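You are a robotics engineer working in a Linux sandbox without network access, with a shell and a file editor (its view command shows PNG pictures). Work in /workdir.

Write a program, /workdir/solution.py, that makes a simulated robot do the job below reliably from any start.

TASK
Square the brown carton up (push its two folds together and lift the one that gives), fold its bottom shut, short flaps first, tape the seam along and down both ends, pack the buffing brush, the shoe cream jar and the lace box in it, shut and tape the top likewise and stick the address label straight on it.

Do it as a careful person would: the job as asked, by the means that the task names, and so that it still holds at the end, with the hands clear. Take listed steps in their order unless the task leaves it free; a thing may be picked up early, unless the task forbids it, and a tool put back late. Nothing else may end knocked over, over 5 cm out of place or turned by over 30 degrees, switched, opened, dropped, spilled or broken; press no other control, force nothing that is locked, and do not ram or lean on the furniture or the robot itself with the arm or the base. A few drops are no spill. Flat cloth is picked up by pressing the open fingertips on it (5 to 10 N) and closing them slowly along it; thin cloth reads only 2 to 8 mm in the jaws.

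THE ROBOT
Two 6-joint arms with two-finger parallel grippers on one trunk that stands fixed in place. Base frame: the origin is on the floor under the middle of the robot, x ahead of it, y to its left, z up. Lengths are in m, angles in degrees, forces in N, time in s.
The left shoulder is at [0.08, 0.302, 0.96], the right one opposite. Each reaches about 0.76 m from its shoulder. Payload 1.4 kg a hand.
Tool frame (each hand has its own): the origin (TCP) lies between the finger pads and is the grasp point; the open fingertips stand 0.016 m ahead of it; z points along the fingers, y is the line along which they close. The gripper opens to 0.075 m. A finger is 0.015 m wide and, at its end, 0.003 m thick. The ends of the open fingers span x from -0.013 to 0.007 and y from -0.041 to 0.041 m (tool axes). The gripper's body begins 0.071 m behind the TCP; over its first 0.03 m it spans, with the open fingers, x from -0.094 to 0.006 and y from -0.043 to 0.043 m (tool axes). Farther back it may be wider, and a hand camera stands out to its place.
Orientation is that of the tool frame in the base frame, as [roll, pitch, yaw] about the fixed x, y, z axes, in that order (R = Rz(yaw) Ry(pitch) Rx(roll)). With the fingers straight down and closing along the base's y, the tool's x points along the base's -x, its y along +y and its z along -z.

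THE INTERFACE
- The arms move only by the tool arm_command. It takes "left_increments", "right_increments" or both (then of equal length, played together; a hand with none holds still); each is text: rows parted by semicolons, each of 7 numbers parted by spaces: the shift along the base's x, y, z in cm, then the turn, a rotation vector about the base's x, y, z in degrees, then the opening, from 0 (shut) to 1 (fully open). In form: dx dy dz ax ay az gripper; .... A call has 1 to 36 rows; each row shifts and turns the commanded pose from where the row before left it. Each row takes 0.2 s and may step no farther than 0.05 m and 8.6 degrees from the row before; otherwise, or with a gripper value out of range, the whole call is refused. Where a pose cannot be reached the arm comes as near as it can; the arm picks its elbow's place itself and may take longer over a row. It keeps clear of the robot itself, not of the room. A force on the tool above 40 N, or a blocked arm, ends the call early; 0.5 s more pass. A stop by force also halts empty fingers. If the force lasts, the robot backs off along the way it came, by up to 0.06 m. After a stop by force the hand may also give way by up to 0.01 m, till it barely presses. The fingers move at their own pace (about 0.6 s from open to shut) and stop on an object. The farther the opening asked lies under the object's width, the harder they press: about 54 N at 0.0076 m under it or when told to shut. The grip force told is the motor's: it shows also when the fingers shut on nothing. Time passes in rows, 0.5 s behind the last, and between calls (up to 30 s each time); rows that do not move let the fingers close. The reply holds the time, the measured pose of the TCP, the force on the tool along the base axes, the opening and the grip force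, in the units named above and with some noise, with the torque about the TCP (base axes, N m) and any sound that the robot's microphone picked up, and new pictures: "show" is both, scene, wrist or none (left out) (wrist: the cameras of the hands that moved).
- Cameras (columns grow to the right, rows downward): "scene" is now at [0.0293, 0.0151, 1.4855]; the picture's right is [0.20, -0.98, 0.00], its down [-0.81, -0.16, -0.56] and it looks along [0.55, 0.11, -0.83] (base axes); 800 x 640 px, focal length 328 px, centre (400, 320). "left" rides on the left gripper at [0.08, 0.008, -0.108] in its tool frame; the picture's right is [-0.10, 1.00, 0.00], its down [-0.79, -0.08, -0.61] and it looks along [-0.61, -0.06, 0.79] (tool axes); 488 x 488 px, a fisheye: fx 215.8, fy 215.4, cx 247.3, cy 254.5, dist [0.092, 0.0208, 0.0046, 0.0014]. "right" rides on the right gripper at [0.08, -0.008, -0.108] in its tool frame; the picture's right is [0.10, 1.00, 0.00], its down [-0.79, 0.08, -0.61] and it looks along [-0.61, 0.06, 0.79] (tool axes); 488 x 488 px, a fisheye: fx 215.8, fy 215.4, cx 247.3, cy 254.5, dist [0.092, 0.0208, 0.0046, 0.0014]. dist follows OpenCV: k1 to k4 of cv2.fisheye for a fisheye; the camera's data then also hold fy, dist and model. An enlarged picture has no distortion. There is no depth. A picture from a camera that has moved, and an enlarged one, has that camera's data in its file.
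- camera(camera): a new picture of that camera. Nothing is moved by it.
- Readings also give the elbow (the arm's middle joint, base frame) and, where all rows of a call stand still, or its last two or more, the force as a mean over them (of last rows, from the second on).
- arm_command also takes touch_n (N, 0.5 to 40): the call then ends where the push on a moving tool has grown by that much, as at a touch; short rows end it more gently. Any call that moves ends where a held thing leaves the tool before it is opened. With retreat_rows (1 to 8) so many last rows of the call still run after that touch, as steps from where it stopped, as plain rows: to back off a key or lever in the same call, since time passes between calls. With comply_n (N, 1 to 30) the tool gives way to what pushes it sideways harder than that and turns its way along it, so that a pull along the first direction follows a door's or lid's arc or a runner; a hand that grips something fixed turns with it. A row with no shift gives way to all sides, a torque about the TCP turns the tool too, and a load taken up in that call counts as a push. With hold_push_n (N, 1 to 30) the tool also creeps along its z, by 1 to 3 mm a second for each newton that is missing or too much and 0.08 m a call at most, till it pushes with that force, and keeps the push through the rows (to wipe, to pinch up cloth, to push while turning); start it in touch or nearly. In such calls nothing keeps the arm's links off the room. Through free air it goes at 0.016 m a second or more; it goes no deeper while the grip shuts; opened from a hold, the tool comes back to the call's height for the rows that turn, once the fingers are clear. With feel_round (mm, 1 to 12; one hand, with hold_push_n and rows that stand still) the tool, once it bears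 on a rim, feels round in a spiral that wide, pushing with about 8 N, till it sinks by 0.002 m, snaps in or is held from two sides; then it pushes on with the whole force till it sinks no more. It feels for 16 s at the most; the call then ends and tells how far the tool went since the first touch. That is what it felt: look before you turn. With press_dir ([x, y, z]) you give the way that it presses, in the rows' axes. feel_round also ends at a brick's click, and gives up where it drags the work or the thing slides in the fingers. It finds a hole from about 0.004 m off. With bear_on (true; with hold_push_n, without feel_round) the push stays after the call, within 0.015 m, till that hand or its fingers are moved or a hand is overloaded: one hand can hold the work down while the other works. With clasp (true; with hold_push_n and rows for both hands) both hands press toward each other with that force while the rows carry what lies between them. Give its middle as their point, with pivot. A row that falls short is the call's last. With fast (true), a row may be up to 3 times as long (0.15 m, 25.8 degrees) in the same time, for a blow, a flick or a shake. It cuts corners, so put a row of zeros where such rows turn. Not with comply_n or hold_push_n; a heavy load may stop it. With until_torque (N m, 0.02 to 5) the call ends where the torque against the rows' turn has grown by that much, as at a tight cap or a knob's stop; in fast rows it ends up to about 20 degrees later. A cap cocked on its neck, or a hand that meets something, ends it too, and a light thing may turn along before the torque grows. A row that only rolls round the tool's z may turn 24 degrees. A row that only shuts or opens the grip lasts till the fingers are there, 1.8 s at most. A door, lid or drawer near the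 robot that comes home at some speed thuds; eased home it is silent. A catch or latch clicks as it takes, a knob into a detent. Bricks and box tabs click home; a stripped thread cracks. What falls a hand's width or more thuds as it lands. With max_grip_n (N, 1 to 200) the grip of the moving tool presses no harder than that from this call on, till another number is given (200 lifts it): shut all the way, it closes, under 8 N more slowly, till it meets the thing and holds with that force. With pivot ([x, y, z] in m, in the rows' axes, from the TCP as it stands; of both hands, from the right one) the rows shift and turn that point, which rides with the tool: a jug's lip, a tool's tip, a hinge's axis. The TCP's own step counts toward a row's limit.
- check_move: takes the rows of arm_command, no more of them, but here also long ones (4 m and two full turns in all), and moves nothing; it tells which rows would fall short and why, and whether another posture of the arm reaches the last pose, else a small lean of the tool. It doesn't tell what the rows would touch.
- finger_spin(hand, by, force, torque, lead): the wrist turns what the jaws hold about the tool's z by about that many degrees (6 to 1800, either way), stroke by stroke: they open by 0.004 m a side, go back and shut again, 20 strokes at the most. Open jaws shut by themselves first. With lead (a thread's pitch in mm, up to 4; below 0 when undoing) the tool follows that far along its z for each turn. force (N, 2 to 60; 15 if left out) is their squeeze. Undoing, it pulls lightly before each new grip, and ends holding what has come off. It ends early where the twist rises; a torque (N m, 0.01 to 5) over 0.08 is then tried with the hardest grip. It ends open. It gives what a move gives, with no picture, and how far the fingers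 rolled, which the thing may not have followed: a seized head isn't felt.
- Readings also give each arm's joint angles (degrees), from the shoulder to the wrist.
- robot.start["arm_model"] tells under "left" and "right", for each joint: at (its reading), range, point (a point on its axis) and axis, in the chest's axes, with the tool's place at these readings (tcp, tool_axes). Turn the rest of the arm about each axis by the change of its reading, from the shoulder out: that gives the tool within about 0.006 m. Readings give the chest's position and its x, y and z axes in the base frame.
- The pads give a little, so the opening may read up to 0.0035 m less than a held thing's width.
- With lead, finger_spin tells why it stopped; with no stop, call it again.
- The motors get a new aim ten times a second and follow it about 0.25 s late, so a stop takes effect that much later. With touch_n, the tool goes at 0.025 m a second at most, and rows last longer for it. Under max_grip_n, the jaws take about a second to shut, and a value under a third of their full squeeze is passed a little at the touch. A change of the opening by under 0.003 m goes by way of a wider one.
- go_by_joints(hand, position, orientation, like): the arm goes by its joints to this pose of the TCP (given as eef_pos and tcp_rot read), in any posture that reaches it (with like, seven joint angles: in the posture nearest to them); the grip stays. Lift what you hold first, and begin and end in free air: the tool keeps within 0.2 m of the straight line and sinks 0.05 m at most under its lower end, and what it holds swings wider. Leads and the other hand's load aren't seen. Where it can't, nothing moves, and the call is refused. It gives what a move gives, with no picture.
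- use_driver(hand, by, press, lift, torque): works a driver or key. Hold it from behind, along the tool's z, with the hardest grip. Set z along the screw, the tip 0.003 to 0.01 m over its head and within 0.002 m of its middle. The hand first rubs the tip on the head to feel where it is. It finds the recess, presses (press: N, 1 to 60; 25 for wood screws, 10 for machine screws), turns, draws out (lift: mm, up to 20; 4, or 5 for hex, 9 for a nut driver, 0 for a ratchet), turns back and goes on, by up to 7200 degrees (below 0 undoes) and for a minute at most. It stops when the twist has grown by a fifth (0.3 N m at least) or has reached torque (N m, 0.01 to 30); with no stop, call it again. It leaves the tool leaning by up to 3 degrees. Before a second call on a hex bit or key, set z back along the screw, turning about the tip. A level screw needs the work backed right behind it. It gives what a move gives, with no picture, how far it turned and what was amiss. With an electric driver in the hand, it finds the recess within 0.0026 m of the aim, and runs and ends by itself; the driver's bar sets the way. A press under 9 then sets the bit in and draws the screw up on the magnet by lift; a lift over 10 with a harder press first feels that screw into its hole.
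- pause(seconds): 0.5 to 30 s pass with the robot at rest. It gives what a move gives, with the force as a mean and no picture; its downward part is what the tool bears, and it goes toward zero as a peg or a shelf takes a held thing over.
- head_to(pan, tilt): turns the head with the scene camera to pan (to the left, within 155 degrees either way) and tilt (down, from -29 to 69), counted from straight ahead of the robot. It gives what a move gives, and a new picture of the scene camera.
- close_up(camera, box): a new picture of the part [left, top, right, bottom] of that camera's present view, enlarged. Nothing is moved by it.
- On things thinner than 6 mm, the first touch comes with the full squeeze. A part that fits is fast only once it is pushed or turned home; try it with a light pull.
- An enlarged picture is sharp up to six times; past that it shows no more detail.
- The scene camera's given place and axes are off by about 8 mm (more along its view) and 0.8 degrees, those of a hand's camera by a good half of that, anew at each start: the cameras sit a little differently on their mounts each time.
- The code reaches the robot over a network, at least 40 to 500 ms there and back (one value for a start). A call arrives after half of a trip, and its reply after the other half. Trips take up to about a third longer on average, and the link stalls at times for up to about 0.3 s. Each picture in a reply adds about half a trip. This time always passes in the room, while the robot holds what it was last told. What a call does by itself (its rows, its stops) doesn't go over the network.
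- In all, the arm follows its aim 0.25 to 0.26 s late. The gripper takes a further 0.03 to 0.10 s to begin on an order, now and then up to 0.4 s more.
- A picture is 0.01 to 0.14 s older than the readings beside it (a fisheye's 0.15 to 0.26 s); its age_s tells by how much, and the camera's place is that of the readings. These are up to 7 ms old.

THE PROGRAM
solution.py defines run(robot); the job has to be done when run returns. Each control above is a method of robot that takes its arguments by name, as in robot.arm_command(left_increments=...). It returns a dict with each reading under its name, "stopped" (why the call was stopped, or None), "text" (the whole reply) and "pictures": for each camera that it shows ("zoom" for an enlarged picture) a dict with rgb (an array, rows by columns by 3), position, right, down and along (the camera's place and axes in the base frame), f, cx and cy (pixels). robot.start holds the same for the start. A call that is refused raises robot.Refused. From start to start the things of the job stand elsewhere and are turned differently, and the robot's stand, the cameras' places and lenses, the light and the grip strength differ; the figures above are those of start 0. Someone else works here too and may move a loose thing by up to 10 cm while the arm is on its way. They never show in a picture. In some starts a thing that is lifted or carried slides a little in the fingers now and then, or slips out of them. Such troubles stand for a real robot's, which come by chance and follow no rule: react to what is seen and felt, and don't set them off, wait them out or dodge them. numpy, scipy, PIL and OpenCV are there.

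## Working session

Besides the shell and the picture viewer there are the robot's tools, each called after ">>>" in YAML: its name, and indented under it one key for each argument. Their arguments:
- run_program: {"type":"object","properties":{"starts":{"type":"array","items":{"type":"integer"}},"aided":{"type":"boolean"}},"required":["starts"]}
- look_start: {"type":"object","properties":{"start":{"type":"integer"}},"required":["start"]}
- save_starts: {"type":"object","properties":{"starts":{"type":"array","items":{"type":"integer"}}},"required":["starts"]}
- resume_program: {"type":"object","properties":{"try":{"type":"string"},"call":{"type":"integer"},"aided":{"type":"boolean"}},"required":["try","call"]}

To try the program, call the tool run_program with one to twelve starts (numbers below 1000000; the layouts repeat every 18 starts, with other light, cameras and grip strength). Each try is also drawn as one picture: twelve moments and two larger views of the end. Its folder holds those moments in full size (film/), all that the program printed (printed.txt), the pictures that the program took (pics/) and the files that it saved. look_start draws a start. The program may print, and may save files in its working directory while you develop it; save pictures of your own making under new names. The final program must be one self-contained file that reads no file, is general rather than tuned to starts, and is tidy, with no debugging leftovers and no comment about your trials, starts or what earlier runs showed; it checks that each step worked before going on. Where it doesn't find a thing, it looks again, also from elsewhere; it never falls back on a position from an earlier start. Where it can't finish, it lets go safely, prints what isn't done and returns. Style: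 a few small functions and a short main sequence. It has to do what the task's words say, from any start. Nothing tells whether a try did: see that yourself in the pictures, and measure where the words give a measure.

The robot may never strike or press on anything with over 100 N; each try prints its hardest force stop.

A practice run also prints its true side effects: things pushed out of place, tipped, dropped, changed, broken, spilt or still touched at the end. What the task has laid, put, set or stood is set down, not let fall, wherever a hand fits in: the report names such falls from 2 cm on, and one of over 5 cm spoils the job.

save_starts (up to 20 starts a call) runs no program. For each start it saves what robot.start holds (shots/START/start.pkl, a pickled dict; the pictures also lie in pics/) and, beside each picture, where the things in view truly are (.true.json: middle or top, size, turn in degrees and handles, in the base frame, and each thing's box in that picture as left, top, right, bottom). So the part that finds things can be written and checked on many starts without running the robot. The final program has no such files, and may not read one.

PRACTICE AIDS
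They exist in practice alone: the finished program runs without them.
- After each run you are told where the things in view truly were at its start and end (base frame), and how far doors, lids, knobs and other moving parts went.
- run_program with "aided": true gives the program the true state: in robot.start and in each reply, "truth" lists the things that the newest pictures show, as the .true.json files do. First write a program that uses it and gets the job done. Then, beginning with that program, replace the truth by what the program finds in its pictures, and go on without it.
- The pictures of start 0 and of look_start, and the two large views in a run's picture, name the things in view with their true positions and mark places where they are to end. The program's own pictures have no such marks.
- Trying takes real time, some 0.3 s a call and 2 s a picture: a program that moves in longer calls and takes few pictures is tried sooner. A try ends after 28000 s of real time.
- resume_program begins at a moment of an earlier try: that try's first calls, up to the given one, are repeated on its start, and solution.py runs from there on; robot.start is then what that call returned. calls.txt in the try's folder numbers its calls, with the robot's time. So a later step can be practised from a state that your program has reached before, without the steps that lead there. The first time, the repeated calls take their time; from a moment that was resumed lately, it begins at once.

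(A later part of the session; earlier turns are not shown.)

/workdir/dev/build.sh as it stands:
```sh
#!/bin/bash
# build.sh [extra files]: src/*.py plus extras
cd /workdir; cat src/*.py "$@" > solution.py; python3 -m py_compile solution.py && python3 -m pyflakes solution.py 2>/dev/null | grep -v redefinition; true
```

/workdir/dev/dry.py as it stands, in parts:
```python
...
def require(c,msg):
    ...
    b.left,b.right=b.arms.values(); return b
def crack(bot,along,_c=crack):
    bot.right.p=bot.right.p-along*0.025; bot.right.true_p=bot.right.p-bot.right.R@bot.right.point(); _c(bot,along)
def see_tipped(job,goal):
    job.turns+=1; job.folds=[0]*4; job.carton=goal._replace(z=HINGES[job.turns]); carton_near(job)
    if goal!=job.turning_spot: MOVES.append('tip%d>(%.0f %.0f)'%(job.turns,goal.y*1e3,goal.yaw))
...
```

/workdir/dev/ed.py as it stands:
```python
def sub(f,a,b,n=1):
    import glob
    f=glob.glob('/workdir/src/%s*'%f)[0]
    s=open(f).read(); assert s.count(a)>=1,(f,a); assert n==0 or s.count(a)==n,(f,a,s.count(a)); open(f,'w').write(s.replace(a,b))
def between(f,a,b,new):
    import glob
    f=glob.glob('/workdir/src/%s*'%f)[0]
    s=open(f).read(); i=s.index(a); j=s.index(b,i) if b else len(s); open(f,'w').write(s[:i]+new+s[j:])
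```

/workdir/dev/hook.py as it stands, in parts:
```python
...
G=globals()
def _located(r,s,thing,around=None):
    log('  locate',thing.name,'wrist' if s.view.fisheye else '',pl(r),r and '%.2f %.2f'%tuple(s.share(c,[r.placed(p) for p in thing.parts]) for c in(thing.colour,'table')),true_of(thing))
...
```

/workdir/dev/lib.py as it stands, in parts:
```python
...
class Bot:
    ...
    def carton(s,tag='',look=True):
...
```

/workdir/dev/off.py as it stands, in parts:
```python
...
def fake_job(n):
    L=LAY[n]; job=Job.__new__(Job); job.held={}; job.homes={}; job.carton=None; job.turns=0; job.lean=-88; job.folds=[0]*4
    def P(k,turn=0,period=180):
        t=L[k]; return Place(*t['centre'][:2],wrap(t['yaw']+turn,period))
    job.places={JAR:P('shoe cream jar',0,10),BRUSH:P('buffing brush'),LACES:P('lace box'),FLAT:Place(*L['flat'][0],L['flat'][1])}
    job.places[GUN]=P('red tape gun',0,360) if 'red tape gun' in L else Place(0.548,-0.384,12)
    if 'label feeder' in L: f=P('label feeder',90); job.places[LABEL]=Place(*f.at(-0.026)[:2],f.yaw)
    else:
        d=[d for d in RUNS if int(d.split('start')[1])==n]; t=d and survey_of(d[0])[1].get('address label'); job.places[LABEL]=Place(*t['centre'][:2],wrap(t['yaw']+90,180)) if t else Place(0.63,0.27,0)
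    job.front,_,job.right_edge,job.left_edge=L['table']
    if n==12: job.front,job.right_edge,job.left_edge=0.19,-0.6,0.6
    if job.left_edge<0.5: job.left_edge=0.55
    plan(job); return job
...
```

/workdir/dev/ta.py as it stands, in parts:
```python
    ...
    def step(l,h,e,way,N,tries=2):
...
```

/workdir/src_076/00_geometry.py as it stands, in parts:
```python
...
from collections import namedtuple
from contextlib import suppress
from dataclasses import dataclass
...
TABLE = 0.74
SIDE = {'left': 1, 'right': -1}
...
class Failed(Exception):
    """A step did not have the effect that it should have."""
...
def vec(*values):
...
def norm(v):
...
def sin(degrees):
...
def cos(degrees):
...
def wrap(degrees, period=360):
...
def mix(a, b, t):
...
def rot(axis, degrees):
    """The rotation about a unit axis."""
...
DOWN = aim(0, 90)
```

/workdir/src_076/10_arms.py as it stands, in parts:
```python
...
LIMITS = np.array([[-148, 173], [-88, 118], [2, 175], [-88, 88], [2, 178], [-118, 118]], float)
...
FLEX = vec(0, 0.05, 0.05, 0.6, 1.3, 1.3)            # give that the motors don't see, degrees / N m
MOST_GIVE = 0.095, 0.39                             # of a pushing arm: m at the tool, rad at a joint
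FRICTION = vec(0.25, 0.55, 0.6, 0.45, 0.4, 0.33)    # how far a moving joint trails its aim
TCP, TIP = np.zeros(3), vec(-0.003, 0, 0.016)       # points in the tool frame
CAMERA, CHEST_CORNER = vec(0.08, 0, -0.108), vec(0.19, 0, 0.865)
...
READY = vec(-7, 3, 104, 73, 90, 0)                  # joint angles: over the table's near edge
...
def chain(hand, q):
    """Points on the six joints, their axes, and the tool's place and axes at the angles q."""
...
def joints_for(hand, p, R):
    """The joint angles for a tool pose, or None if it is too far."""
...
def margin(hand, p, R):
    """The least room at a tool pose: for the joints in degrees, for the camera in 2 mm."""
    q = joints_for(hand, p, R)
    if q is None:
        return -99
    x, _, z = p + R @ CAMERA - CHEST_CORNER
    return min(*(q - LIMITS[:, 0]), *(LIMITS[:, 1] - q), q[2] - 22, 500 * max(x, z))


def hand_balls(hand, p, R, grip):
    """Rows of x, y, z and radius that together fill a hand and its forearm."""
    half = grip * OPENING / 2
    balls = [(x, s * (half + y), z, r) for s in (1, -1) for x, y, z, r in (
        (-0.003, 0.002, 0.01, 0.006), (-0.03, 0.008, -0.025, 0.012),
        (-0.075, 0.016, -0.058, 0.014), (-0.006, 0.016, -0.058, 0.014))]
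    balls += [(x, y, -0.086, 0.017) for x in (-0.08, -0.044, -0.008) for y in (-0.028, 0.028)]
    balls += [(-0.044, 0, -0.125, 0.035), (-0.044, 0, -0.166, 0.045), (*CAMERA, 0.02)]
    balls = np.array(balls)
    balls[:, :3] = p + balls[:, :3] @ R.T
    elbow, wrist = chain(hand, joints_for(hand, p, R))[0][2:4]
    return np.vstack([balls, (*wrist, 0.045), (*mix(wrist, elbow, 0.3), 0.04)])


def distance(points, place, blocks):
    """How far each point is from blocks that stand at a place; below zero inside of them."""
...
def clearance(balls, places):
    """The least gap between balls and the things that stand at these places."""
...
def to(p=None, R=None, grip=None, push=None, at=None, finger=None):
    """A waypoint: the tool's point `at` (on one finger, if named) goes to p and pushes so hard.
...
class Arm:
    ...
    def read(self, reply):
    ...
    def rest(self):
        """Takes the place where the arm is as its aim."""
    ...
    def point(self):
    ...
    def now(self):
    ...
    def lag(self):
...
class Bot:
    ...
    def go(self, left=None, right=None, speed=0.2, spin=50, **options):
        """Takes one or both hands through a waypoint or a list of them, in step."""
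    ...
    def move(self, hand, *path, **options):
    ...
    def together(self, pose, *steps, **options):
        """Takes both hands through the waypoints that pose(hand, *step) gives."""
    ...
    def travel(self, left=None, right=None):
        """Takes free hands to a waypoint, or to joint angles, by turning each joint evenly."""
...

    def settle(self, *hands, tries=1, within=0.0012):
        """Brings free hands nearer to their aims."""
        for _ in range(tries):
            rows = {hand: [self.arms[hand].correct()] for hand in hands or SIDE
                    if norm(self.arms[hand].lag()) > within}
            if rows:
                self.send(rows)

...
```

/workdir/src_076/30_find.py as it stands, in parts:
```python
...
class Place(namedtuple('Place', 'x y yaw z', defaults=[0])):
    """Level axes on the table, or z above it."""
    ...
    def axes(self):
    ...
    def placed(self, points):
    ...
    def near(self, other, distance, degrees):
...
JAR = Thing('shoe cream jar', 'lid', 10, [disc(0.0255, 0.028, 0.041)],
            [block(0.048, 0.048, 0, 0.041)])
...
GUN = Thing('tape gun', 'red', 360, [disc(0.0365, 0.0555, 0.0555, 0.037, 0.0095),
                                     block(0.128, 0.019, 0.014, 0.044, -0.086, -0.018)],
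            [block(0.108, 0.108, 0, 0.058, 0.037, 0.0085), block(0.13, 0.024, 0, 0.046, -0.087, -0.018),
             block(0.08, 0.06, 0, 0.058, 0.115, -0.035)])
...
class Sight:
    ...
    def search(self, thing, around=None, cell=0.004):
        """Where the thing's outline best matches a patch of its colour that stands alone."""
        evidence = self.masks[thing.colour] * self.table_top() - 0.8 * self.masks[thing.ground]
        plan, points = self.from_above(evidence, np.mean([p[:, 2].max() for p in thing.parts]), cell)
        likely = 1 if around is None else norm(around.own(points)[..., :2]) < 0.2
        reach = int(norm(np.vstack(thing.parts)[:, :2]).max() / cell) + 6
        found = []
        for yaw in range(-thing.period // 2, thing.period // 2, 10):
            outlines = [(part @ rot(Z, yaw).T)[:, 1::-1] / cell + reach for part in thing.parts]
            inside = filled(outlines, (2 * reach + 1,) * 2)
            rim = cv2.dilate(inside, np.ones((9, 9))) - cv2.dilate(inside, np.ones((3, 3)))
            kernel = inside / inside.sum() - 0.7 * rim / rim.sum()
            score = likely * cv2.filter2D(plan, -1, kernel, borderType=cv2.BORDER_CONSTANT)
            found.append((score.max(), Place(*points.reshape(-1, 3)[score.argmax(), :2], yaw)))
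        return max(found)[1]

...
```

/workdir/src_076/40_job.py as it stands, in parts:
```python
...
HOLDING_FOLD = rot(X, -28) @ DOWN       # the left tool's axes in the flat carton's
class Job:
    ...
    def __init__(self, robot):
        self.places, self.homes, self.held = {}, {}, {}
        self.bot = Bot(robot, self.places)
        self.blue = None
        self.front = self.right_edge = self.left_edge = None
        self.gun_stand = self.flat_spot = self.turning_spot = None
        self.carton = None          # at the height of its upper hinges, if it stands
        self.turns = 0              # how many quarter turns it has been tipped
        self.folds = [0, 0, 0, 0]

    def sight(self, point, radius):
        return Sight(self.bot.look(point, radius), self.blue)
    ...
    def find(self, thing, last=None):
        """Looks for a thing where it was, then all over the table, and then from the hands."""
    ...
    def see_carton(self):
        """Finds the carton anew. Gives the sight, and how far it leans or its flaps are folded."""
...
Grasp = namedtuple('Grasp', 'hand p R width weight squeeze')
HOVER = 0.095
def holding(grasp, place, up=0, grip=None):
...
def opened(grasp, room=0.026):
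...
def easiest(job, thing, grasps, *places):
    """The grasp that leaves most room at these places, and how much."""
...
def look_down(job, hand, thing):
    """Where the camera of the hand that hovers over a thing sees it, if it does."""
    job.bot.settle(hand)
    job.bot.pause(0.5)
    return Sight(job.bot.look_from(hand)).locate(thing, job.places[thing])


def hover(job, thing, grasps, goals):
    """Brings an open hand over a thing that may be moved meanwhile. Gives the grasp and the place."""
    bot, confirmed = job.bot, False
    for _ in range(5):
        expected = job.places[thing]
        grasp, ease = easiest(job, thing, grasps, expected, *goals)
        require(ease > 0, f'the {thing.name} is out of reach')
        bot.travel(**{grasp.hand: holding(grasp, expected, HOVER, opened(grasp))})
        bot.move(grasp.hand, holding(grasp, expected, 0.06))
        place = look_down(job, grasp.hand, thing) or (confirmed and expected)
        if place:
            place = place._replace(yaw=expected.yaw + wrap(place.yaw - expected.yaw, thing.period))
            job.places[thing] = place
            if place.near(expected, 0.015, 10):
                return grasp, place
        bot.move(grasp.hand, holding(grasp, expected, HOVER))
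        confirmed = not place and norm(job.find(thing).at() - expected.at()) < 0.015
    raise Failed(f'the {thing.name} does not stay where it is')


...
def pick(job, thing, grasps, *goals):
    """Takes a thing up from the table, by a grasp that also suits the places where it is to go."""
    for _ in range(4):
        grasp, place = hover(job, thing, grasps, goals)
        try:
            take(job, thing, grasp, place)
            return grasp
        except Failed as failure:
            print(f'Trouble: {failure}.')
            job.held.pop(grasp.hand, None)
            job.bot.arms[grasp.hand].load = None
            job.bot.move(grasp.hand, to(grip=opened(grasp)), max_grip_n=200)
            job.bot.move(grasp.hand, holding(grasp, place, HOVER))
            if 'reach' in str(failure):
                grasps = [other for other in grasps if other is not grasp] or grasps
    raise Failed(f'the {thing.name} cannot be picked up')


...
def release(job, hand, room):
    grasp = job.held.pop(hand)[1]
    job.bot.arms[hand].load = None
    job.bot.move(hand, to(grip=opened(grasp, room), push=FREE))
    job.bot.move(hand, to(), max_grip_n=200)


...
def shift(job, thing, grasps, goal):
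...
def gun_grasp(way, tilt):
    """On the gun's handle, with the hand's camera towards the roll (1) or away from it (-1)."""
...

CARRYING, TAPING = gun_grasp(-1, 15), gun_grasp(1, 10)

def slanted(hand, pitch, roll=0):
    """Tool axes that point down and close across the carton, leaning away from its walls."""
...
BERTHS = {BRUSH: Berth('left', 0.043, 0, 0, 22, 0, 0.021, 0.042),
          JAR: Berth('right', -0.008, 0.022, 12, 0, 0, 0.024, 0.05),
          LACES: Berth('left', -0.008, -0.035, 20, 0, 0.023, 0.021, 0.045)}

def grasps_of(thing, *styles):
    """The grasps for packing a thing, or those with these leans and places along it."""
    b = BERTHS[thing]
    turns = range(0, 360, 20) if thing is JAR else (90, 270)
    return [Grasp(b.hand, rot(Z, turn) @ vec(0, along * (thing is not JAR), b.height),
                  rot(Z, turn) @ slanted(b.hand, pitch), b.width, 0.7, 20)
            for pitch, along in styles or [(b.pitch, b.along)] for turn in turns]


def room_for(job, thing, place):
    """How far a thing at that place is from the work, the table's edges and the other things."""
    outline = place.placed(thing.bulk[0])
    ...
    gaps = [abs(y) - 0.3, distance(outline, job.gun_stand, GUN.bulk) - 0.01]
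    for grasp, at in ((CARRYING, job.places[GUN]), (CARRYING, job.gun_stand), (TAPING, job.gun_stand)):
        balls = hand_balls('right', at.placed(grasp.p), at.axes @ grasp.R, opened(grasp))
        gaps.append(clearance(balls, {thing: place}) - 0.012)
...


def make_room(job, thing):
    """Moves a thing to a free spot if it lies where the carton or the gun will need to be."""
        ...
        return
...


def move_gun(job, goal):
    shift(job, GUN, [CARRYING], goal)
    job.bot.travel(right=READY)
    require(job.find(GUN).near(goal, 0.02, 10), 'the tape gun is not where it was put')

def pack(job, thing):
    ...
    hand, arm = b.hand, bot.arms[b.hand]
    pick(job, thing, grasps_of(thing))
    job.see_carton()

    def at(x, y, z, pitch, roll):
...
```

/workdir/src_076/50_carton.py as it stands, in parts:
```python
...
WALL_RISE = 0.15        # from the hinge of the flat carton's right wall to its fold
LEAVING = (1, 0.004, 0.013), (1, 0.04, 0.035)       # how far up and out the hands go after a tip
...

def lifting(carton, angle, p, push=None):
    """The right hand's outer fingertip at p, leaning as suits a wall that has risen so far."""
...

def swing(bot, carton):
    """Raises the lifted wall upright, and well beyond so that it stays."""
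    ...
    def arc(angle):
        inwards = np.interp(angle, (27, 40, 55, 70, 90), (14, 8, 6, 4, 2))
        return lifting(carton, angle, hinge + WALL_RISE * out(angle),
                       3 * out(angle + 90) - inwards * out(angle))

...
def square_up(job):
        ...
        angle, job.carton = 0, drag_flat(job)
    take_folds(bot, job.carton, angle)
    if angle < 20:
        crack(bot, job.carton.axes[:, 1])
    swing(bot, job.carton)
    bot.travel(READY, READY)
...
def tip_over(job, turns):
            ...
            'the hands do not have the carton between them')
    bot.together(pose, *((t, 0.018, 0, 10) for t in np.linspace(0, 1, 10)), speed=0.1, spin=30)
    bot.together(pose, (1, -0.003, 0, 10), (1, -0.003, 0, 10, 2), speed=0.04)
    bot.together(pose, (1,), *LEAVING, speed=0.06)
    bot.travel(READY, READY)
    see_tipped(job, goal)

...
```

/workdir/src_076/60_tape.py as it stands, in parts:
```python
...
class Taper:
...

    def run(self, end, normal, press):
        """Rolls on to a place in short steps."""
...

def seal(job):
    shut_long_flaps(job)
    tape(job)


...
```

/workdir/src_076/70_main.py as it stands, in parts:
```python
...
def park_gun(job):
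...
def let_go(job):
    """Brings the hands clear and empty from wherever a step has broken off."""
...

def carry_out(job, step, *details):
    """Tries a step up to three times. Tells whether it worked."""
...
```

```bash
cd /workdir; python3 - <<'P'
exec(open('/workdir/dev/ed.py').read())
# arms
sub('10',"""    x, _, z = p + R @ CAMERA - CHEST_CORNER
    return min(*(q - LIMITS[:, 0]), *(LIMITS[:, 1] - q), q[2] - 22, 500 * max(x, z))""",
"""    camera = p + R @ CAMERA
    x, _, z = camera - CHEST_CORNER
    gap = min(max(x, z), norm(camera - (0.08, 0.3 * SIDE[hand], 0.96)) - 0.095)
    return min(*(q - LIMITS[:, 0]), *(LIMITS[:, 1] - q), q[2] - 22, 500 * gap)""")
sub('10',"""    elbow, wrist = chain(hand, joints_for(hand, p, R))[0][2:4]
    return np.vstack([balls, (*wrist, 0.045), (*mix(wrist, elbow, 0.3), 0.04)])""",
"""    (_, _, elbow, wrist, knuckle, _), axes = chain(hand, joints_for(hand, p, R))[:2]
    motor = knuckle + 0.08 * SIDE[hand] * axes[4]
    return np.vstack([balls, (*motor, 0.045), (*wrist, 0.045), (*mix(wrist, elbow, 0.3), 0.04)])""")
sub('10',"MOST_GIVE = 0.095, 0.39 ","MOST_GIVE = 0.108, 0.46 ")
sub('10','''    def settle(self, *hands, tries=1, within=0.0012):
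        """Brings free hands nearer to their aims."""''','''    def settle(self, *hands, tries=1, within=0.0012):
        """Brings hands nearer to their aims, unless they are so far off that they must be held up."""''')
sub('10',"if norm(self.arms[hand].lag()) > within}","if within < norm(self.arms[hand].lag()) < 0.018}")
# finding
sub('30',"""        for yaw in range(-thing.period // 2, thing.period // 2, 10):
""","""        for yaw in range(-thing.period // 2, thing.period // 2, 10):
            if around and abs(wrap(yaw - around.yaw, thing.period)) > 60:
                continue
""")
# picking
sub('40',"require(ease > 0, f'the {thing.name} is out of reach')","require(ease > 0.1, f'the {thing.name} is out of reach')")
sub('40',"""    bot.settle(hand)
    bot.move(hand, to(grip=0), max_grip_n=grasp.squeeze)
""","""    bot.settle(hand)
    require(norm(arm.lag()) < 0.012, f'the hand cannot reach down to the {thing.name}')
    bot.move(hand, to(grip=0), max_grip_n=grasp.squeeze)
""")
sub('40',"""            job.bot.move(grasp.hand, to(grip=opened(grasp)), max_grip_n=200)
            job.bot.move(grasp.hand, holding(grasp, place, HOVER))
""","""            job.bot.arms[grasp.hand].rest()
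            job.bot.move(grasp.hand, to(grip=opened(grasp)), max_grip_n=200)
            job.bot.move(grasp.hand, holding(grasp, place, HOVER))
""")
sub('40',"""    bot.arms[hand].load = None
    bot.move(hand, holding(grasp, place, -0.002), speed=0.04)
""","""    bot.arms[hand].load = None
    bot.move(hand, holding(grasp, place, -0.002), speed=0.04, max_grip_n=20)
""")
sub('40',"CARRYING, TAPING = gun_grasp(-1, 15), gun_grasp(1, 10)","CARRYING, TAPING = [gun_grasp(-1, tilt) for tilt in (15, 30, 40)], gun_grasp(1, 10)")
between('40',"def grasps_of(thing, *styles):","def room_for",'''def grasps_of(thing, any_way=False):
    """The grasps that suit packing a thing, or all that will do for moving it."""
    b = BERTHS[thing]
    turns, alongs = (range(0, 360, 20), [0]) if thing is JAR else ((90, 270), (0, 0.03, -0.03))
    styles = product((0, 20, -20, 40, -40), alongs) if any_way else [(b.pitch, b.along)]
    return [Grasp(b.hand, rot(Z, turn) @ vec(0, along, b.height),
                  rot(Z, turn) @ slanted(b.hand, pitch), b.width, 0.7, 20)
            for pitch, along in styles for turn in turns]


''')
sub('40',"""    for grasp, at in ((CARRYING, job.places[GUN]), (CARRYING, job.gun_stand), (TAPING, job.gun_stand)):
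""","""    for grasp, at in ((CARRYING[0], job.gun_stand), (TAPING, job.gun_stand), (
            easiest(job, GUN, CARRYING, job.places[GUN])[0], job.places[GUN])):
""")
between('40',"def make_room(job, thing):","def move_gun",'''def handy(job, thing):
    return easiest(job, thing, grasps_of(thing), job.places[thing])[1] > 2


def set_aside(job, thing):
    """Moves a thing to the nearest spot that is out of the way and suits packing it."""
    here, grasps = job.places[thing], grasps_of(thing, any_way=True)
    eases = [easiest(job, thing, [grasp], here)[1] for grasp in grasps]
    best = [grasp for grasp, ease in zip(grasps, eases) if ease >= min(max(eases), 6)]
    turns = (0,) if thing is JAR else (-60, -30, 0, 30, 60, 90)
    spots = [Place(x, y * SIDE[BERTHS[thing].hand], here.yaw + turn) for x, y, turn in product(
        np.arange(0.25, 0.6, 0.015), np.arange(0.33, 0.64, 0.015), turns)]
    rooms = room_for(job, thing, spots)
    order = np.minimum(rooms, 0.025) - [0.05 * norm(spot.at() - here.at()) for spot in spots]
    for i in np.argsort(-order):
        if rooms[i] > -0.008 and all(easiest(job, thing, some, spots[i])[1] > 6
                                     for some in (grasps_of(thing), best)):
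            return shift(job, thing, grasps, spots[i])
    raise Failed(f'there is no free spot for the {thing.name}')


def make_room(job, thing):
    if room_for(job, thing, [job.places[thing]])[0] < 0 or not handy(job, thing):
        set_aside(job, thing)


''')
between('40',"def room_for(job, thing, place):","def handy",'''def room_for(job, thing, spots):
    """How far a thing at each spot is from the work, the table's edges and the other things."""
    gun, stand = job.places[GUN], job.gun_stand
    holds = (CARRYING[0], stand), (TAPING, stand), (easiest(job, GUN, CARRYING, gun)[0], gun)
    balls = np.vstack([hand_balls('right', at.placed(grasp.p), at.axes @ grasp.R, opened(grasp))
                       for grasp, at in holds if margin('right', at.placed(grasp.p), at.axes @ grasp.R) > 0])

    def room(spot):
        outline = spot.placed(thing.bulk[0])
        x, y = outline[:, :2].T
        gaps = [abs(y) - 0.29, distance(outline, stand, GUN.bulk), clearance(balls, {thing: spot})]
        if spot != job.places[thing]:
            gaps += [x - job.front, y - job.right_edge, job.left_edge - y]
            gaps += [distance(outline, at, other.bulk) for other, at in job.places.items()
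                     if other is not thing]
        return min(map(np.min, gaps)) - 0.01

    return [room(spot) for spot in spots]


''')
sub('40',"""    shift(job, GUN, [CARRYING], goal)
    job.bot.travel(right=READY)
    require(job.find(GUN).near(goal, 0.02, 10), 'the tape gun is not where it was put')""",
"""    shift(job, GUN, CARRYING, goal)
    job.bot.travel(right=READY)
    require(job.find(GUN).near(goal, 0.025, 12), 'the tape gun is not where it was put')""")
sub('40',"""    pick(job, thing, grasps_of(thing))
    job.see_carton()
""","""    if not handy(job, thing):
        set_aside(job, thing)
    pick(job, thing, grasps_of(thing))
    job.see_carton()
""")
# squaring
between('50',"def lifting(carton","def swing",'''def lifting(carton, p, push=None):
    """The right hand's outer fingertip at p."""
    return to(p, carton.axes @ rot(X, 20) @ DOWN, 1, push, at=TIP, finger=-1)


def take_folds(bot, carton, angle, height):
    """Sets a finger against each outer fold of the carton, whose right wall has risen so far.

    A flat carton gives easily only if the right fingertip is at the height of its upper layer.
    """
    left, right, along = bot.left, bot.right, carton.axes[:, 1]
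    out = 0.122 + 0.075 * cos(angle) + 0.0036 * sin(angle)
    held = carton.at(-0.01, out)
    lifted = carton.at(-0.01, -out, max(WALL_RISE * sin(angle) - 0.008, 0))
    bot.travel(to(held + Z * 0.1, carton.axes @ HOLDING_FOLD, 0, at=TIP),
               lifting(carton, lifted + Z * 0.07))
    bot.go(to(held + Z * 0.025), to(lifted + Z * 0.02))
    bot.settle()
    bot.go(to(held - Z * 0.005), to(lifted - Z * 0.012 * (angle == 0)), speed=0.04)
    require(left.now()[2] < TABLE + 0.012, 'the left hand does not get down beside the carton')
    lifted[2] = right.now()[2] + height * (angle == 0)
    bot.go(to(left.now(), push=-Z * 6), to(lifted), speed=0.05)
    for _ in range(3):
        bot.settle('right', tries=3, within=0.0008)
        bot.go(right=to(lifted + along * 0.05), speed=0.03)
        if angle or norm(left.now() - right.now()) > 0.36:
            return
        lifted[2] -= 0.0015
        bot.go(right=[to(lifted + Z * 0.005), to(lifted - Z * 0.002), to(lifted)], speed=0.05)
    raise Failed('the fingers do not catch the folds')


def crack(bot, along):
    """Pushes the two folds together and lifts the right one, which then gives."""
    left, right, start = bot.left, bot.right, bot.right.now()
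    for force in (14, 24):
        bot.go(to(left.now(), push=-Z * 6 - along * 0.75 * force),
               to(right.now(), push=along * force))
        span = norm(left.now() - right.now())
        bot.go(right=to(right.now() + Z * 0.04 + along * 0.005), speed=0.03)
        if 0.32 < norm(left.now() - right.now()) < span - 0.004:
            return True
    bot.go(to(push=-Z * 6 - along * 6), to(start, push=along * 8), speed=0.05)
    return False


''')
sub('50',"""        return lifting(carton, angle, hinge + WALL_RISE * out(angle),
                       3 * out(angle + 90) - inwards * out(angle))""","""        return lifting(carton, hinge + WALL_RISE * out(angle),
                       3 * out(angle + 90) - inwards * out(angle))""")
sub('50',"""    take_folds(bot, job.carton, angle)
    if angle < 20:
        crack(bot, job.carton.axes[:, 1])
""","""    take_folds(bot, job.carton, angle, job.fold_height)
    if angle < 20 and not crack(bot, job.carton.axes[:, 1]):
        job.fold_height += 0.0015
        raise Failed('the carton does not open')
""")
sub('40',"""        self.folds = [0, 0, 0, 0]
""","""        self.folds = [0, 0, 0, 0]
        self.fold_height = 0.0105   # where to push against the flat carton
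""")
sub('50',"""    bot.together(pose, *((t, 0.018, 0, 10) for t in np.linspace(0, 1, 10)), speed=0.1, spin=30)
    bot.together(pose, (1, -0.003, 0, 10), (1, -0.003, 0, 10, 2), speed=0.04)
    bot.together(pose, (1,), *LEAVING, speed=0.06)
    bot.travel(READY, READY)
""","""    with tolerance(job):
        bot.together(pose, *((t, 0.018, 0, 10) for t in np.linspace(0, 1, 10)), speed=0.1, spin=30)
        bot.together(pose, (1, -0.003, 0, 10), (1, -0.003, 0, 10, 2), speed=0.04)
        bot.together(pose, (1,), *LEAVING, speed=0.06)
        bot.travel(READY, READY)
""")
between('70',"def carry_out","def run(",'''@contextmanager
def tolerance(job):
    """Ends what is being done at a failure, with the hands let go."""
    try:
        yield
    except (Failed, job.bot.robot.Refused) as failure:
        print(f'Trouble: {failure}.')
        let_go(job)


def carry_out(job, step, *details):
    """Tries a step a few times. Tells whether it worked."""
    for _ in range(4):
        with tolerance(job):
            step(job, *details)
            return True
    return False


''')
sub('00',"from contextlib import suppress","from contextlib import contextmanager, suppress")
sub('60',"""def seal(job):
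""","""def seal(job):
    if not job.places[GUN].near(job.gun_stand, 0.04, 15):
        park_gun(job)
""")
P
sed -i 's/^def crack(bot,along,_c=crack):/def crack(bot,along,_c=crack):/; s/; _c(bot,along)$/; _c(bot,along); return True/' dev/dry.py; sed -i 's/job.lean=-88;/job.fold_height=0.01;/' dev/off.py; (time python3 dev/dry.py 1:99 0 1 2 3 4 5 6 7 8 > /tmp/d1.txt) 2>&1 | grep real & python3 dev/dry.py 1:99 9 10 11 12 13 14 15 16 17 > /tmp/d2.txt; wait; cut -c1-220 /tmp/d1.txt /tmp/d2.txt
```

```text
real	0m18.276s
0 flat 400 -50 jar>(385 -360 -3) gun>(495 -459 -105) brush>(430 360 2) 2s FAILED square the carton up the fingers do not catch the folds [('square_up', 127), ('take_folds', 75)]
1 flat 360 -50 jar>(385 -450 4) gun>(495 -480 -105) brush>(370 405 -30) box>(430 465 -26) 3s FAILED square the carton up the fingers do not catch the folds [('square_up', 127), ('take_folds', 75)]
2 flat 375 -50 gun>(495 -480 -105) brush>(430 420 87) 1s FAILED square the carton up the fingers do not catch the folds [('square_up', 127), ('take_folds', 75)]
3 flat 406 -50 jar>(385 -390 -4) gun>(495 -480 -105) brush>(400 390 -74) 2s FAILED square the carton up the fingers do not catch the folds [('square_up', 127), ('take_folds', 75)]
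4 flat 375 -50 gun>(495 -480 -105) brush>(310 360 3) 1s FAILED square the carton up the fingers do not catch the folds [('square_up', 127), ('take_folds', 75)]
5 flat 430 -50 jar>(400 -390 3) gun>(495 -480 -105) brush>(430 450 24) 2s FAILED square the carton up the fingers do not catch the folds [('square_up', 127), ('take_folds', 75)]
6 flat 400 -50 jar>(370 -360 -2) gun>(495 -480 -105) brush>(430 390 94) 2s FAILED square the carton up the fingers do not catch the folds [('square_up', 127), ('take_folds', 75)]
7 flat 375 -50 jar>(385 -390 -2) gun>(495 -480 -105) brush>(295 480 -11) box>(280 375 -55) 3s FAILED square the carton up the fingers do not catch the folds [('square_up', 127), ('take_folds', 75)]
8 flat 390 -50 jar>(385 -435 0) gun>(495 -480 -105) brush>(400 360 -14) 2s FAILED square the carton up the fingers do not catch the folds [('square_up', 127), ('take_folds', 75)]
9 flat 375 -50 gun>(495 -480 -105) brush>(370 420 4) box>(490 390 67) 3s FAILED square the carton up the fingers do not catch the folds [('square_up', 127), ('take_folds', 75)]
10 flat 360 -50 gun>(495 -480 -105) brush>(265 390 -94) 1s FAILED square the carton up the fingers do not catch the folds [('square_up', 127), ('take_folds', 75)]
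11 flat 360 -50 gun>(495 -480 -105) brush>(430 375 21) 1s FAILED square the carton up the fingers do not catch the folds [('square_up', 127), ('take_folds', 75)]
12 flat 360 -80 jar>(385 -435 3) gun>(495 -480 -105) brush>(325 450 -20) 2s FAILED square the carton up the fingers do not catch the folds [('square_up', 127), ('take_folds', 75)]
13 flat 360 -80 gun>(495 -480 -105) brush>(445 360 -8) box>(325 375 -106) 3s FAILED square the carton up the fingers do not catch the folds [('square_up', 127), ('take_folds', 75)]
14 flat 403 -50 jar>(370 -480 4) gun>(495 -480 -105) brush>(400 390 -33) box>(520 390 -78) 3s FAILED square the carton up the fingers do not catch the folds [('square_up', 127), ('take_folds', 75)]
15 flat 400 -50 jar>(385 -360 -2) gun>(495 -480 -105) 1s FAILED square the carton up the fingers do not catch the folds [('square_up', 127), ('take_folds', 75)]
16 flat 375 -50 gun>(495 -480 -105) brush>(310 390 -104) 1s FAILED square the carton up the fingers do not catch the folds [('square_up', 127), ('take_folds', 75)]
17 flat 375 -50 jar>(385 -420 1) gun>(495 -480 -105) brush>(340 390 -86) 2s FAILED square the carton up the fingers do not catch the folds [('square_up', 127), ('take_folds', 75)]
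('make room on the left', 'near l label', 'take:178<pick') 12:3b3
```

```bash
cd /workdir; python3 - <<'P'
s=open('dev/dry.py').read()
s=s.replace("def see_tipped(job,goal):","""def take_folds(bot,carton,*a,_t=take_folds):
    with suppress(Failed): _t(bot,carton,*a)
    bot.go(right=to(carton.at(-0.01,-0.185,0.01)))
def let_go(job): raise Failed('let go')
def see_tipped(job,goal):""").replace("bot.right.p=bot.right.p-along*0.025; bot.right.true_p=bot.right.p-bot.right.R@bot.right.point(); _c(bot,along); return True","bot.go(to(push=-Z*6-along*18),to(push=along*24)); bot.go(right=to(bot.right.p+Z*.05+along*.01)); return True")
open('dev/dry.py','w').write(s)
P
cat > dev/dryall.sh <<'P'
cd /workdir; python3 dev/dry.py ${1:-1:99} 0 1 2 3 4 5 6 7 8 > /tmp/d1.txt 2>&1 & python3 dev/dry.py ${1:-1:99} 9 10 11 12 13 14 15 16 17 > /tmp/d2.txt 2>&1; wait
grep -h '^[0-9]' /tmp/d1.txt /tmp/d2.txt | sed 's/flat [0-9]* -[0-9]*//; s/[a-z]*>([-0-9]* [-0-9]* [-0-9]*) //g' | cut -c1-200 | grep 'tip\|slide\|FAIL'; grep -hv '^[0-9]' /tmp/d1.txt /tmp/d2.txt | sort | cut -c1-200
P
bash dev/dryall.sh
```

```text
0  tip1>(-45 -5) 7s 
1  slide0 tip2>(-45 -5) tip3>(-45 -5) 8s 
2  tip1>(-45 -5) tip2>(-45 -5) tip3>(-45 -5) 7s 
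3  tip1>(-45 -5) 7s 
4  tip1>(-45 -5) tip2>(-45 -5) tip3>(-45 -5) 6s 
5  tip1>(-57 -5) 7s 
6  tip1>(-57 -5) 7s 
7  tip2>(-45 -5) tip3>(-45 -5) 11s 
8  slide0 tip1>(-45 -5) 10s 
9  tip1>(-45 -5) tip2>(-45 -5) tip3>(-45 -5) 7s 
10  tip3>(-57 -5) 6s 
11  tip3>(-57 -5) 7s 
12  tip1>(-45 -5) tip2>(-45 -5) tip3>(-45 -5) 7s 
14  tip1>(-57 0) tip3>(-57 0) 8s 
15  tip1>(-45 -5) 7s 
16  tip1>(-45 -5) tip2>(-45 -5) tip3>(-45 -5) 9s 
17  tip1>(-45 -5) tip2>(-45 -5) tip3>(-45 -5) 10s 
('make room on the left', 'near l label', 'take:178<pick') 12:3b3
('square the carton up', 'give r', 'square_up:128') 0:-14 1:-10 2:-12 3:-14 4:-12 5:-14 6:-14 7:-12 8:-15
('square the carton up', 'give r', 'square_up:128') 9:-12 10:-15 11:-15 12:-10 13:-12 14:-15 15:-14 16:-12 17:-12
('square the carton up', 'give r', 'swing:106<square_up') 0:-3 3:-4 5:-8 6:-4 8:-2
('square the carton up', 'give r', 'swing:106<square_up') 10:-2 11:-2 14:-10 15:-3
('stand it bottom up', 'travel l', 'tip_over:193') 0:5 2:2 3:7 4:2 5:7 6:3 7:2
('stand it bottom up', 'travel l', 'tip_over:193') 9:2 10:-3 11:-3 14:-3 15:5 16:2 17:2
('stand it upright', 'limit l', 'tip_over:184') 10:1J4 11:1J4 13:1J4
('tape the bottom', 'give l', 'shut_long_flaps:368<seal') 0:-4 1:-4 2:-4 3:-4 4:-4 5:-4 6:-4 7:-4 8:-4
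('tape the bottom', 'give l', 'shut_long_flaps:368<seal') 9:-4 10:-4 11:-4 12:-4 13:-4 14:-4 15:-4 16:-4 17:-4
('tape the top', 'give l', 'shut_long_flaps:368<seal') 0:-9 1:-9 2:-9 3:-9 4:-9 5:-9 6:-9 7:-9 8:-9
('tape the top', 'give l', 'shut_long_flaps:368<seal') 9:-9 10:-9 11:-9 12:-9 13:-9 14:-9 15:-9 16:-9 17:-9
```

```bash
cd /workdir; sed -i "s/^def _located(r,s,thing,around=None):/def _located(r,s,thing,around=None):/" dev/hook.py; dev/build.sh dev/hook.py
```

```text
(no output)
```

>>> run_program:
  starts: [0,1,5,6,7,9,10,12,13,14]
  aided: true

```text
start 0: the program ran to its end; ended at 852 s after 498 calls; force stops 1, the hardest at 42 N; side effects: care carton front bottom is still touched; care cream was dropped, not set down; picture: runs/080_start0/film.png
truly, at the start (base frame, m): buffing brush middle [0.44, 0.364, 0.757], turned -118.0 degrees; brown carton inside top [0.431, 0.107, 0.818], turned -110.0 degrees; shoe cream jar middle [0.56, -0.323, 0.76], turned 17.0 degrees; lace box middle [0.391, 0.545, 0.752], turned 121.0 degrees; address label middle [0.589, 0.418, 0.815], turned -76.0 degrees; brown carton back bottom flap middle [0.339, -0.019, 0.751], turned to 0.0 degrees (shut 90.0, open 0.0); brown carton back wall middle [0.422, -0.049, 0.751], turned to 178.0 degrees (shut 90.0, open 0.0); brown carton left bottom flap middle [0.405, 0.154, 0.748], turned to 0.0 degrees (shut 90.0, open 0.0); brown carton front bottom flap middle [0.39, 0.122, 0.742], turned to 0.0 degrees (shut 90.0, open 0.0); brown carton back top flap middle [0.506, -0.079, 0.751], turned to 0.0 degrees (shut 90.0, open 0.0); brown carton left wall middle [0.485, 0.125, 0.748], turned to 2.0 degrees (shut 90.0, open 0.0); label feeder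 middle [0.615, 0.424, 0.777], turned -76.0 degrees; red tape gun middle [0.54, -0.18, 0.769], turned 12.0 degrees; brown carton front top flap middle [0.557, 0.062, 0.742], turned to 0.0 degrees (shut 90.0, open 0.0); brown carton left top flap middle [0.565, 0.096, 0.748], turned to 0.0 degrees (shut 90.0, open 0.0)
truly, at the end (base frame, m): brown carton middle [0.209, -0.304, 0.877], turned 90.0 degrees; buffing brush middle [0.213, -0.248, 0.763], turned -97.0 degrees; brown carton inside top [0.185, -0.304, 0.791], turned 90.0 degrees; lace box middle [0.391, 0.545, 0.752], turned 121.0 degrees; address label middle [0.589, 0.418, 0.815], turned -76.0 degrees; brown carton front top flap middle [0.294, -0.304, 0.9], turned to -0.7 degrees (shut 90.0, open 0.0); brown carton left top flap middle [0.31, -0.413, 0.824], turned to 0.8 degrees (shut 90.0, open 0.0); brown carton right top flap middle [0.306, -0.208, 0.822], turned to 28.6 degrees (shut 90.0, open 0.0); brown carton front bottom flap middle [0.169, -0.304, 0.827], turned to 89.9 degrees (shut 90.0, open 0.0); brown carton left wall middle [0.228, -0.413, 0.802], turned to 87.8 degrees (shut 90.0, open 0.0); brown carton left bottom flap middle [0.182, -0.375, 0.792], turned to 89.7 degrees (shut 90.0, open 0.0); brown carton back top flap middle [0.333, -0.299, 0.752], turned to 1.3 degrees (shut 90.0, open 0.0); brown carton right wall middle [0.228, -0.19, 0.802], turned to 87.8 degrees (shut 90.0, open 0.0); brown carton back wall middle [0.248, -0.299, 0.728], turned to 92.2 degrees (shut 90.0, open 0.0); red tape gun middle [0.555, -0.477, 0.769], turned -111.0 degrees; label feeder middle [0.615, 0.424, 0.777], turned -76.0 degrees
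truly, parts that move: brown carton back bottom flap turns from 90 (shut) to 0 (open) degrees: 0 at the start, -1.5 to 90.3 on the way, 89.7 at the end; brown carton back wall turns from 90 (shut) to 0 (open) degrees: 178 at the start, 45 to 178 on the way, 92.2 at the end; brown carton left bottom flap turns from 90 (shut) to 0 (open) degrees: 0 at the start, 0 to 144.2 on the way, 89.7 at the end; brown carton front bottom flap turns from 90 (shut) to 0 (open) degrees: 0 at the start, -1.5 to 90.4 on the way, 89.9 at the end; brown carton back top flap turns from 90 (shut) to 0 (open) degrees: 0 at the start, -0.9 to 1.9 on the way, 1.3 at the end; brown carton left wall turns from 90 (shut) to 0 (open) degrees: 2 at the start, 2 to 135 on the way, 87.8 at the end; brown carton front top flap turns from 90 (shut) to 0 (open) degrees: 0 at the start, -1.4 to 4.1 on the way, -0.7 at the end; brown carton left top flap turns from 90 (shut) to 0 (open) degrees: 0 at the start, 0 to 1.4 on the way, 0.8 at the end
Trouble: the shoe cream jar does not get down to the floor.
Trouble: the shoe cream jar is not to be found.
Trouble: the shoe cream jar is not to be found.
Trouble: stopped in row 1 (right hand): the force on the tool passed its limit at 42 N (the readings are from after the stop); the commanded pose is now the measured one.
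GAVE UP 17 pack the shoe cream jar

start 1: the program ran to its end; ended at 1175 s after 708 calls; force stops 0; side effects: none; picture: runs/080_start1/film.png
truly, at the start (base frame, m): brown carton middle [0.401, -0.001, 0.742], turned -66.0 degrees; buffing brush middle [0.368, 0.178, 0.757], turned 0.0 degrees; brown carton inside top [0.36, -0.02, 0.818], turned -66.0 degrees; shoe cream jar middle [0.507, -0.47, 0.76], turned 24.0 degrees; lace box middle [0.339, 0.3, 0.752], turned -146.0 degrees; address label middle [0.502, 0.29, 0.815], turned -75.0 degrees; brown carton front bottom flap middle [0.32, -0.038, 0.742], turned to 0.0 degrees (shut 90.0, open 0.0); brown carton left bottom flap middle [0.309, -0.004, 0.748], turned to 0.0 degrees (shut 90.0, open 0.0); brown carton back bottom flap middle [0.382, -0.174, 0.751], turned to 0.0 degrees (shut 90.0, open 0.0); brown carton left wall middle [0.387, 0.031, 0.748], turned to 2.0 degrees (shut 90.0, open 0.0); brown carton back wall middle [0.463, -0.138, 0.751], turned to 178.0 degrees (shut 90.0, open 0.0); brown carton left top flap middle [0.464, 0.066, 0.748], turned to 0.0 degrees (shut 90.0, open 0.0); label feeder middle [0.527, 0.297, 0.777], turned -75.0 degrees; brown carton front top flap middle [0.482, 0.035, 0.742], turned to 0.0 degrees (shut 90.0, open 0.0); brown carton back top flap middle [0.544, -0.101, 0.751], turned to 0.0 degrees (shut 90.0, open 0.0); red tape gun middle [0.445, -0.332, 0.769], turned -1.0 degrees
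truly, at the end (base frame, m): brown carton middle [0.447, -0.053, 0.792], turned -93.0 degrees; lace box middle [0.361, -0.112, 0.759], turned -93.0 degrees; address label middle [0.327, -0.048, 0.845], turned 178.0 degrees; brown carton right wall middle [0.365, -0.162, 0.792], turned to 89.5 degrees (shut 90.0, open 0.0); brown carton right top flap middle [0.367, -0.124, 0.839], turned to 90.3 degrees (shut 90.0, open 0.0); red tape gun middle [0.447, -0.333, 0.769], turned -2.0 degrees; label feeder middle [0.527, 0.297, 0.777], turned -75.0 degrees; brown carton back top flap middle [0.332, -0.049, 0.843], turned to 90.3 degrees (shut 90.0, open 0.0); brown carton front top flap middle [0.409, -0.051, 0.843], turned to 90.3 degrees (shut 90.0, open 0.0); brown carton left wall middle [0.375, 0.062, 0.792], turned to 89.5 degrees (shut 90.0, open 0.0); brown carton back wall middle [0.293, -0.047, 0.792], turned to 90.5 degrees (shut 90.0, open 0.0); brown carton left top flap middle [0.374, 0.023, 0.839], turned to 91.0 degrees (shut 90.0, open 0.0); brown carton back bottom flap middle [0.332, -0.049, 0.742], turned to 90.0 degrees (shut 90.0, open 0.0)
truly, parts that move: brown carton front bottom flap turns from 90 (shut) to 0 (open) degrees: 0 at the start, -0.7 to 90.4 on the way, 90 at the end; brown carton left bottom flap turns from 90 (shut) to 0 (open) degrees: 0 at the start, -0.1 to 144.5 on the way, 89.7 at the end; brown carton back bottom flap turns from 90 (shut) to 0 (open) degrees: 0 at the start, -1.5 to 90.3 on the way, 90 at the end; brown carton left wall turns from 90 (shut) to 0 (open) degrees: 2 at the start, 2 to 135 on the way, 89.5 at the end; brown carton back wall turns from 90 (shut) to 0 (open) degrees: 178 at the start, 45 to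 178 on the way, 90.5 at the end; brown carton left top flap turns from 90 (shut) to 0 (open) degrees: 0 at the start, 0 to 149.9 on the way, 91 at the end; brown carton front top flap turns from 90 (shut) to 0 (open) degrees: 0 at the start, -0.1 to 90.6 on the way, 90.3 at the end; brown carton back top flap turns from 90 (shut) to 0 (open) degrees: 0 at the start, -1.1 to 90.7 on the way, 90.3 at the end
Trouble: the carton does not stay square.
DONE

start 5: the program ran to its end; ended at 914 s after 510 calls; force stops 0; side effects: none; picture: runs/080_start5/film.png
truly, at the start (base frame, m): brown carton middle [0.505, 0.037, 0.742], turned -103.0 degrees; buffing brush middle [0.428, 0.237, 0.757], turned -156.0 degrees; brown carton inside top [0.462, 0.047, 0.818], turned -103.0 degrees; shoe cream jar middle [0.427, -0.47, 0.76], turned -97.0 degrees; lace box middle [0.468, 0.376, 0.752], turned 17.0 degrees; address label middle [0.579, 0.255, 0.815], turned -95.0 degrees; brown carton back bottom flap middle [0.384, -0.088, 0.751], turned to 0.0 degrees (shut 90.0, open 0.0); brown carton right bottom flap middle [0.38, -0.123, 0.744], turned to -0.0 degrees (shut 90.0, open 0.0); brown carton back wall middle [0.47, -0.109, 0.751], turned to 178.0 degrees (shut 90.0, open 0.0); brown carton front bottom flap middle [0.419, 0.057, 0.742], turned to 0.0 degrees (shut 90.0, open 0.0); brown carton left bottom flap middle [0.431, 0.091, 0.748], turned to 0.0 degrees (shut 90.0, open 0.0); brown carton back top flap middle [0.557, -0.13, 0.751], turned to 0.0 degrees (shut 90.0, open 0.0); brown carton left wall middle [0.513, 0.071, 0.748], turned to 2.0 degrees (shut 90.0, open 0.0); brown carton front top flap middle [0.592, 0.016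, 0.742], turned to 0.0 degrees (shut 90.0, open 0.0); brown carton left top flap middle [0.596, 0.051, 0.748], turned to 0.0 degrees (shut 90.0, open 0.0); red tape gun middle [0.609, -0.294, 0.769], turned 2.0 degrees
truly, at the end (base frame, m): brown carton middle [0.53, -0.045, 0.792], turned -93.0 degrees; buffing brush middle [0.429, 0.463, 0.757], turned -154.0 degrees; shoe cream jar middle [0.401, -0.391, 0.761], turned -99.0 degrees; lace box middle [0.468, 0.376, 0.752], turned 17.0 degrees; address label middle [0.579, 0.255, 0.815], turned -95.0 degrees; brown carton right top flap middle [0.448, -0.157, 0.877], turned to -0.0 degrees (shut 90.0, open 0.0); brown carton right wall middle [0.447, -0.157, 0.792], turned to 87.5 degrees (shut 90.0, open 0.0); brown carton back top flap middle [0.377, -0.044, 0.881], turned to 1.0 degrees (shut 90.0, open 0.0); brown carton left top flap middle [0.458, 0.066, 0.877], turned to 1.2 degrees (shut 90.0, open 0.0); red tape gun middle [0.498, -0.472, 0.769], turned -106.0 degrees; brown carton right bottom flap middle [0.448, -0.118, 0.746], turned to 89.9 degrees (shut 90.0, open 0.0); brown carton back wall middle [0.376, -0.044, 0.792], turned to 92.5 degrees (shut 90.0, open 0.0); brown carton left wall middle [0.458, 0.067, 0.792], turned to 87.5 degrees (shut 90.0, open 0.0); label feeder middle [0.605, 0.253, 0.777], turned -95.0 degrees; brown carton front top flap middle [0.53, -0.045, 0.881], turned to -0.1 degrees (shut 90.0, open 0.0); brown carton left bottom flap middle [0.458, 0.029, 0.746], turned to 89.9 degrees (shut 90.0, open 0.0)
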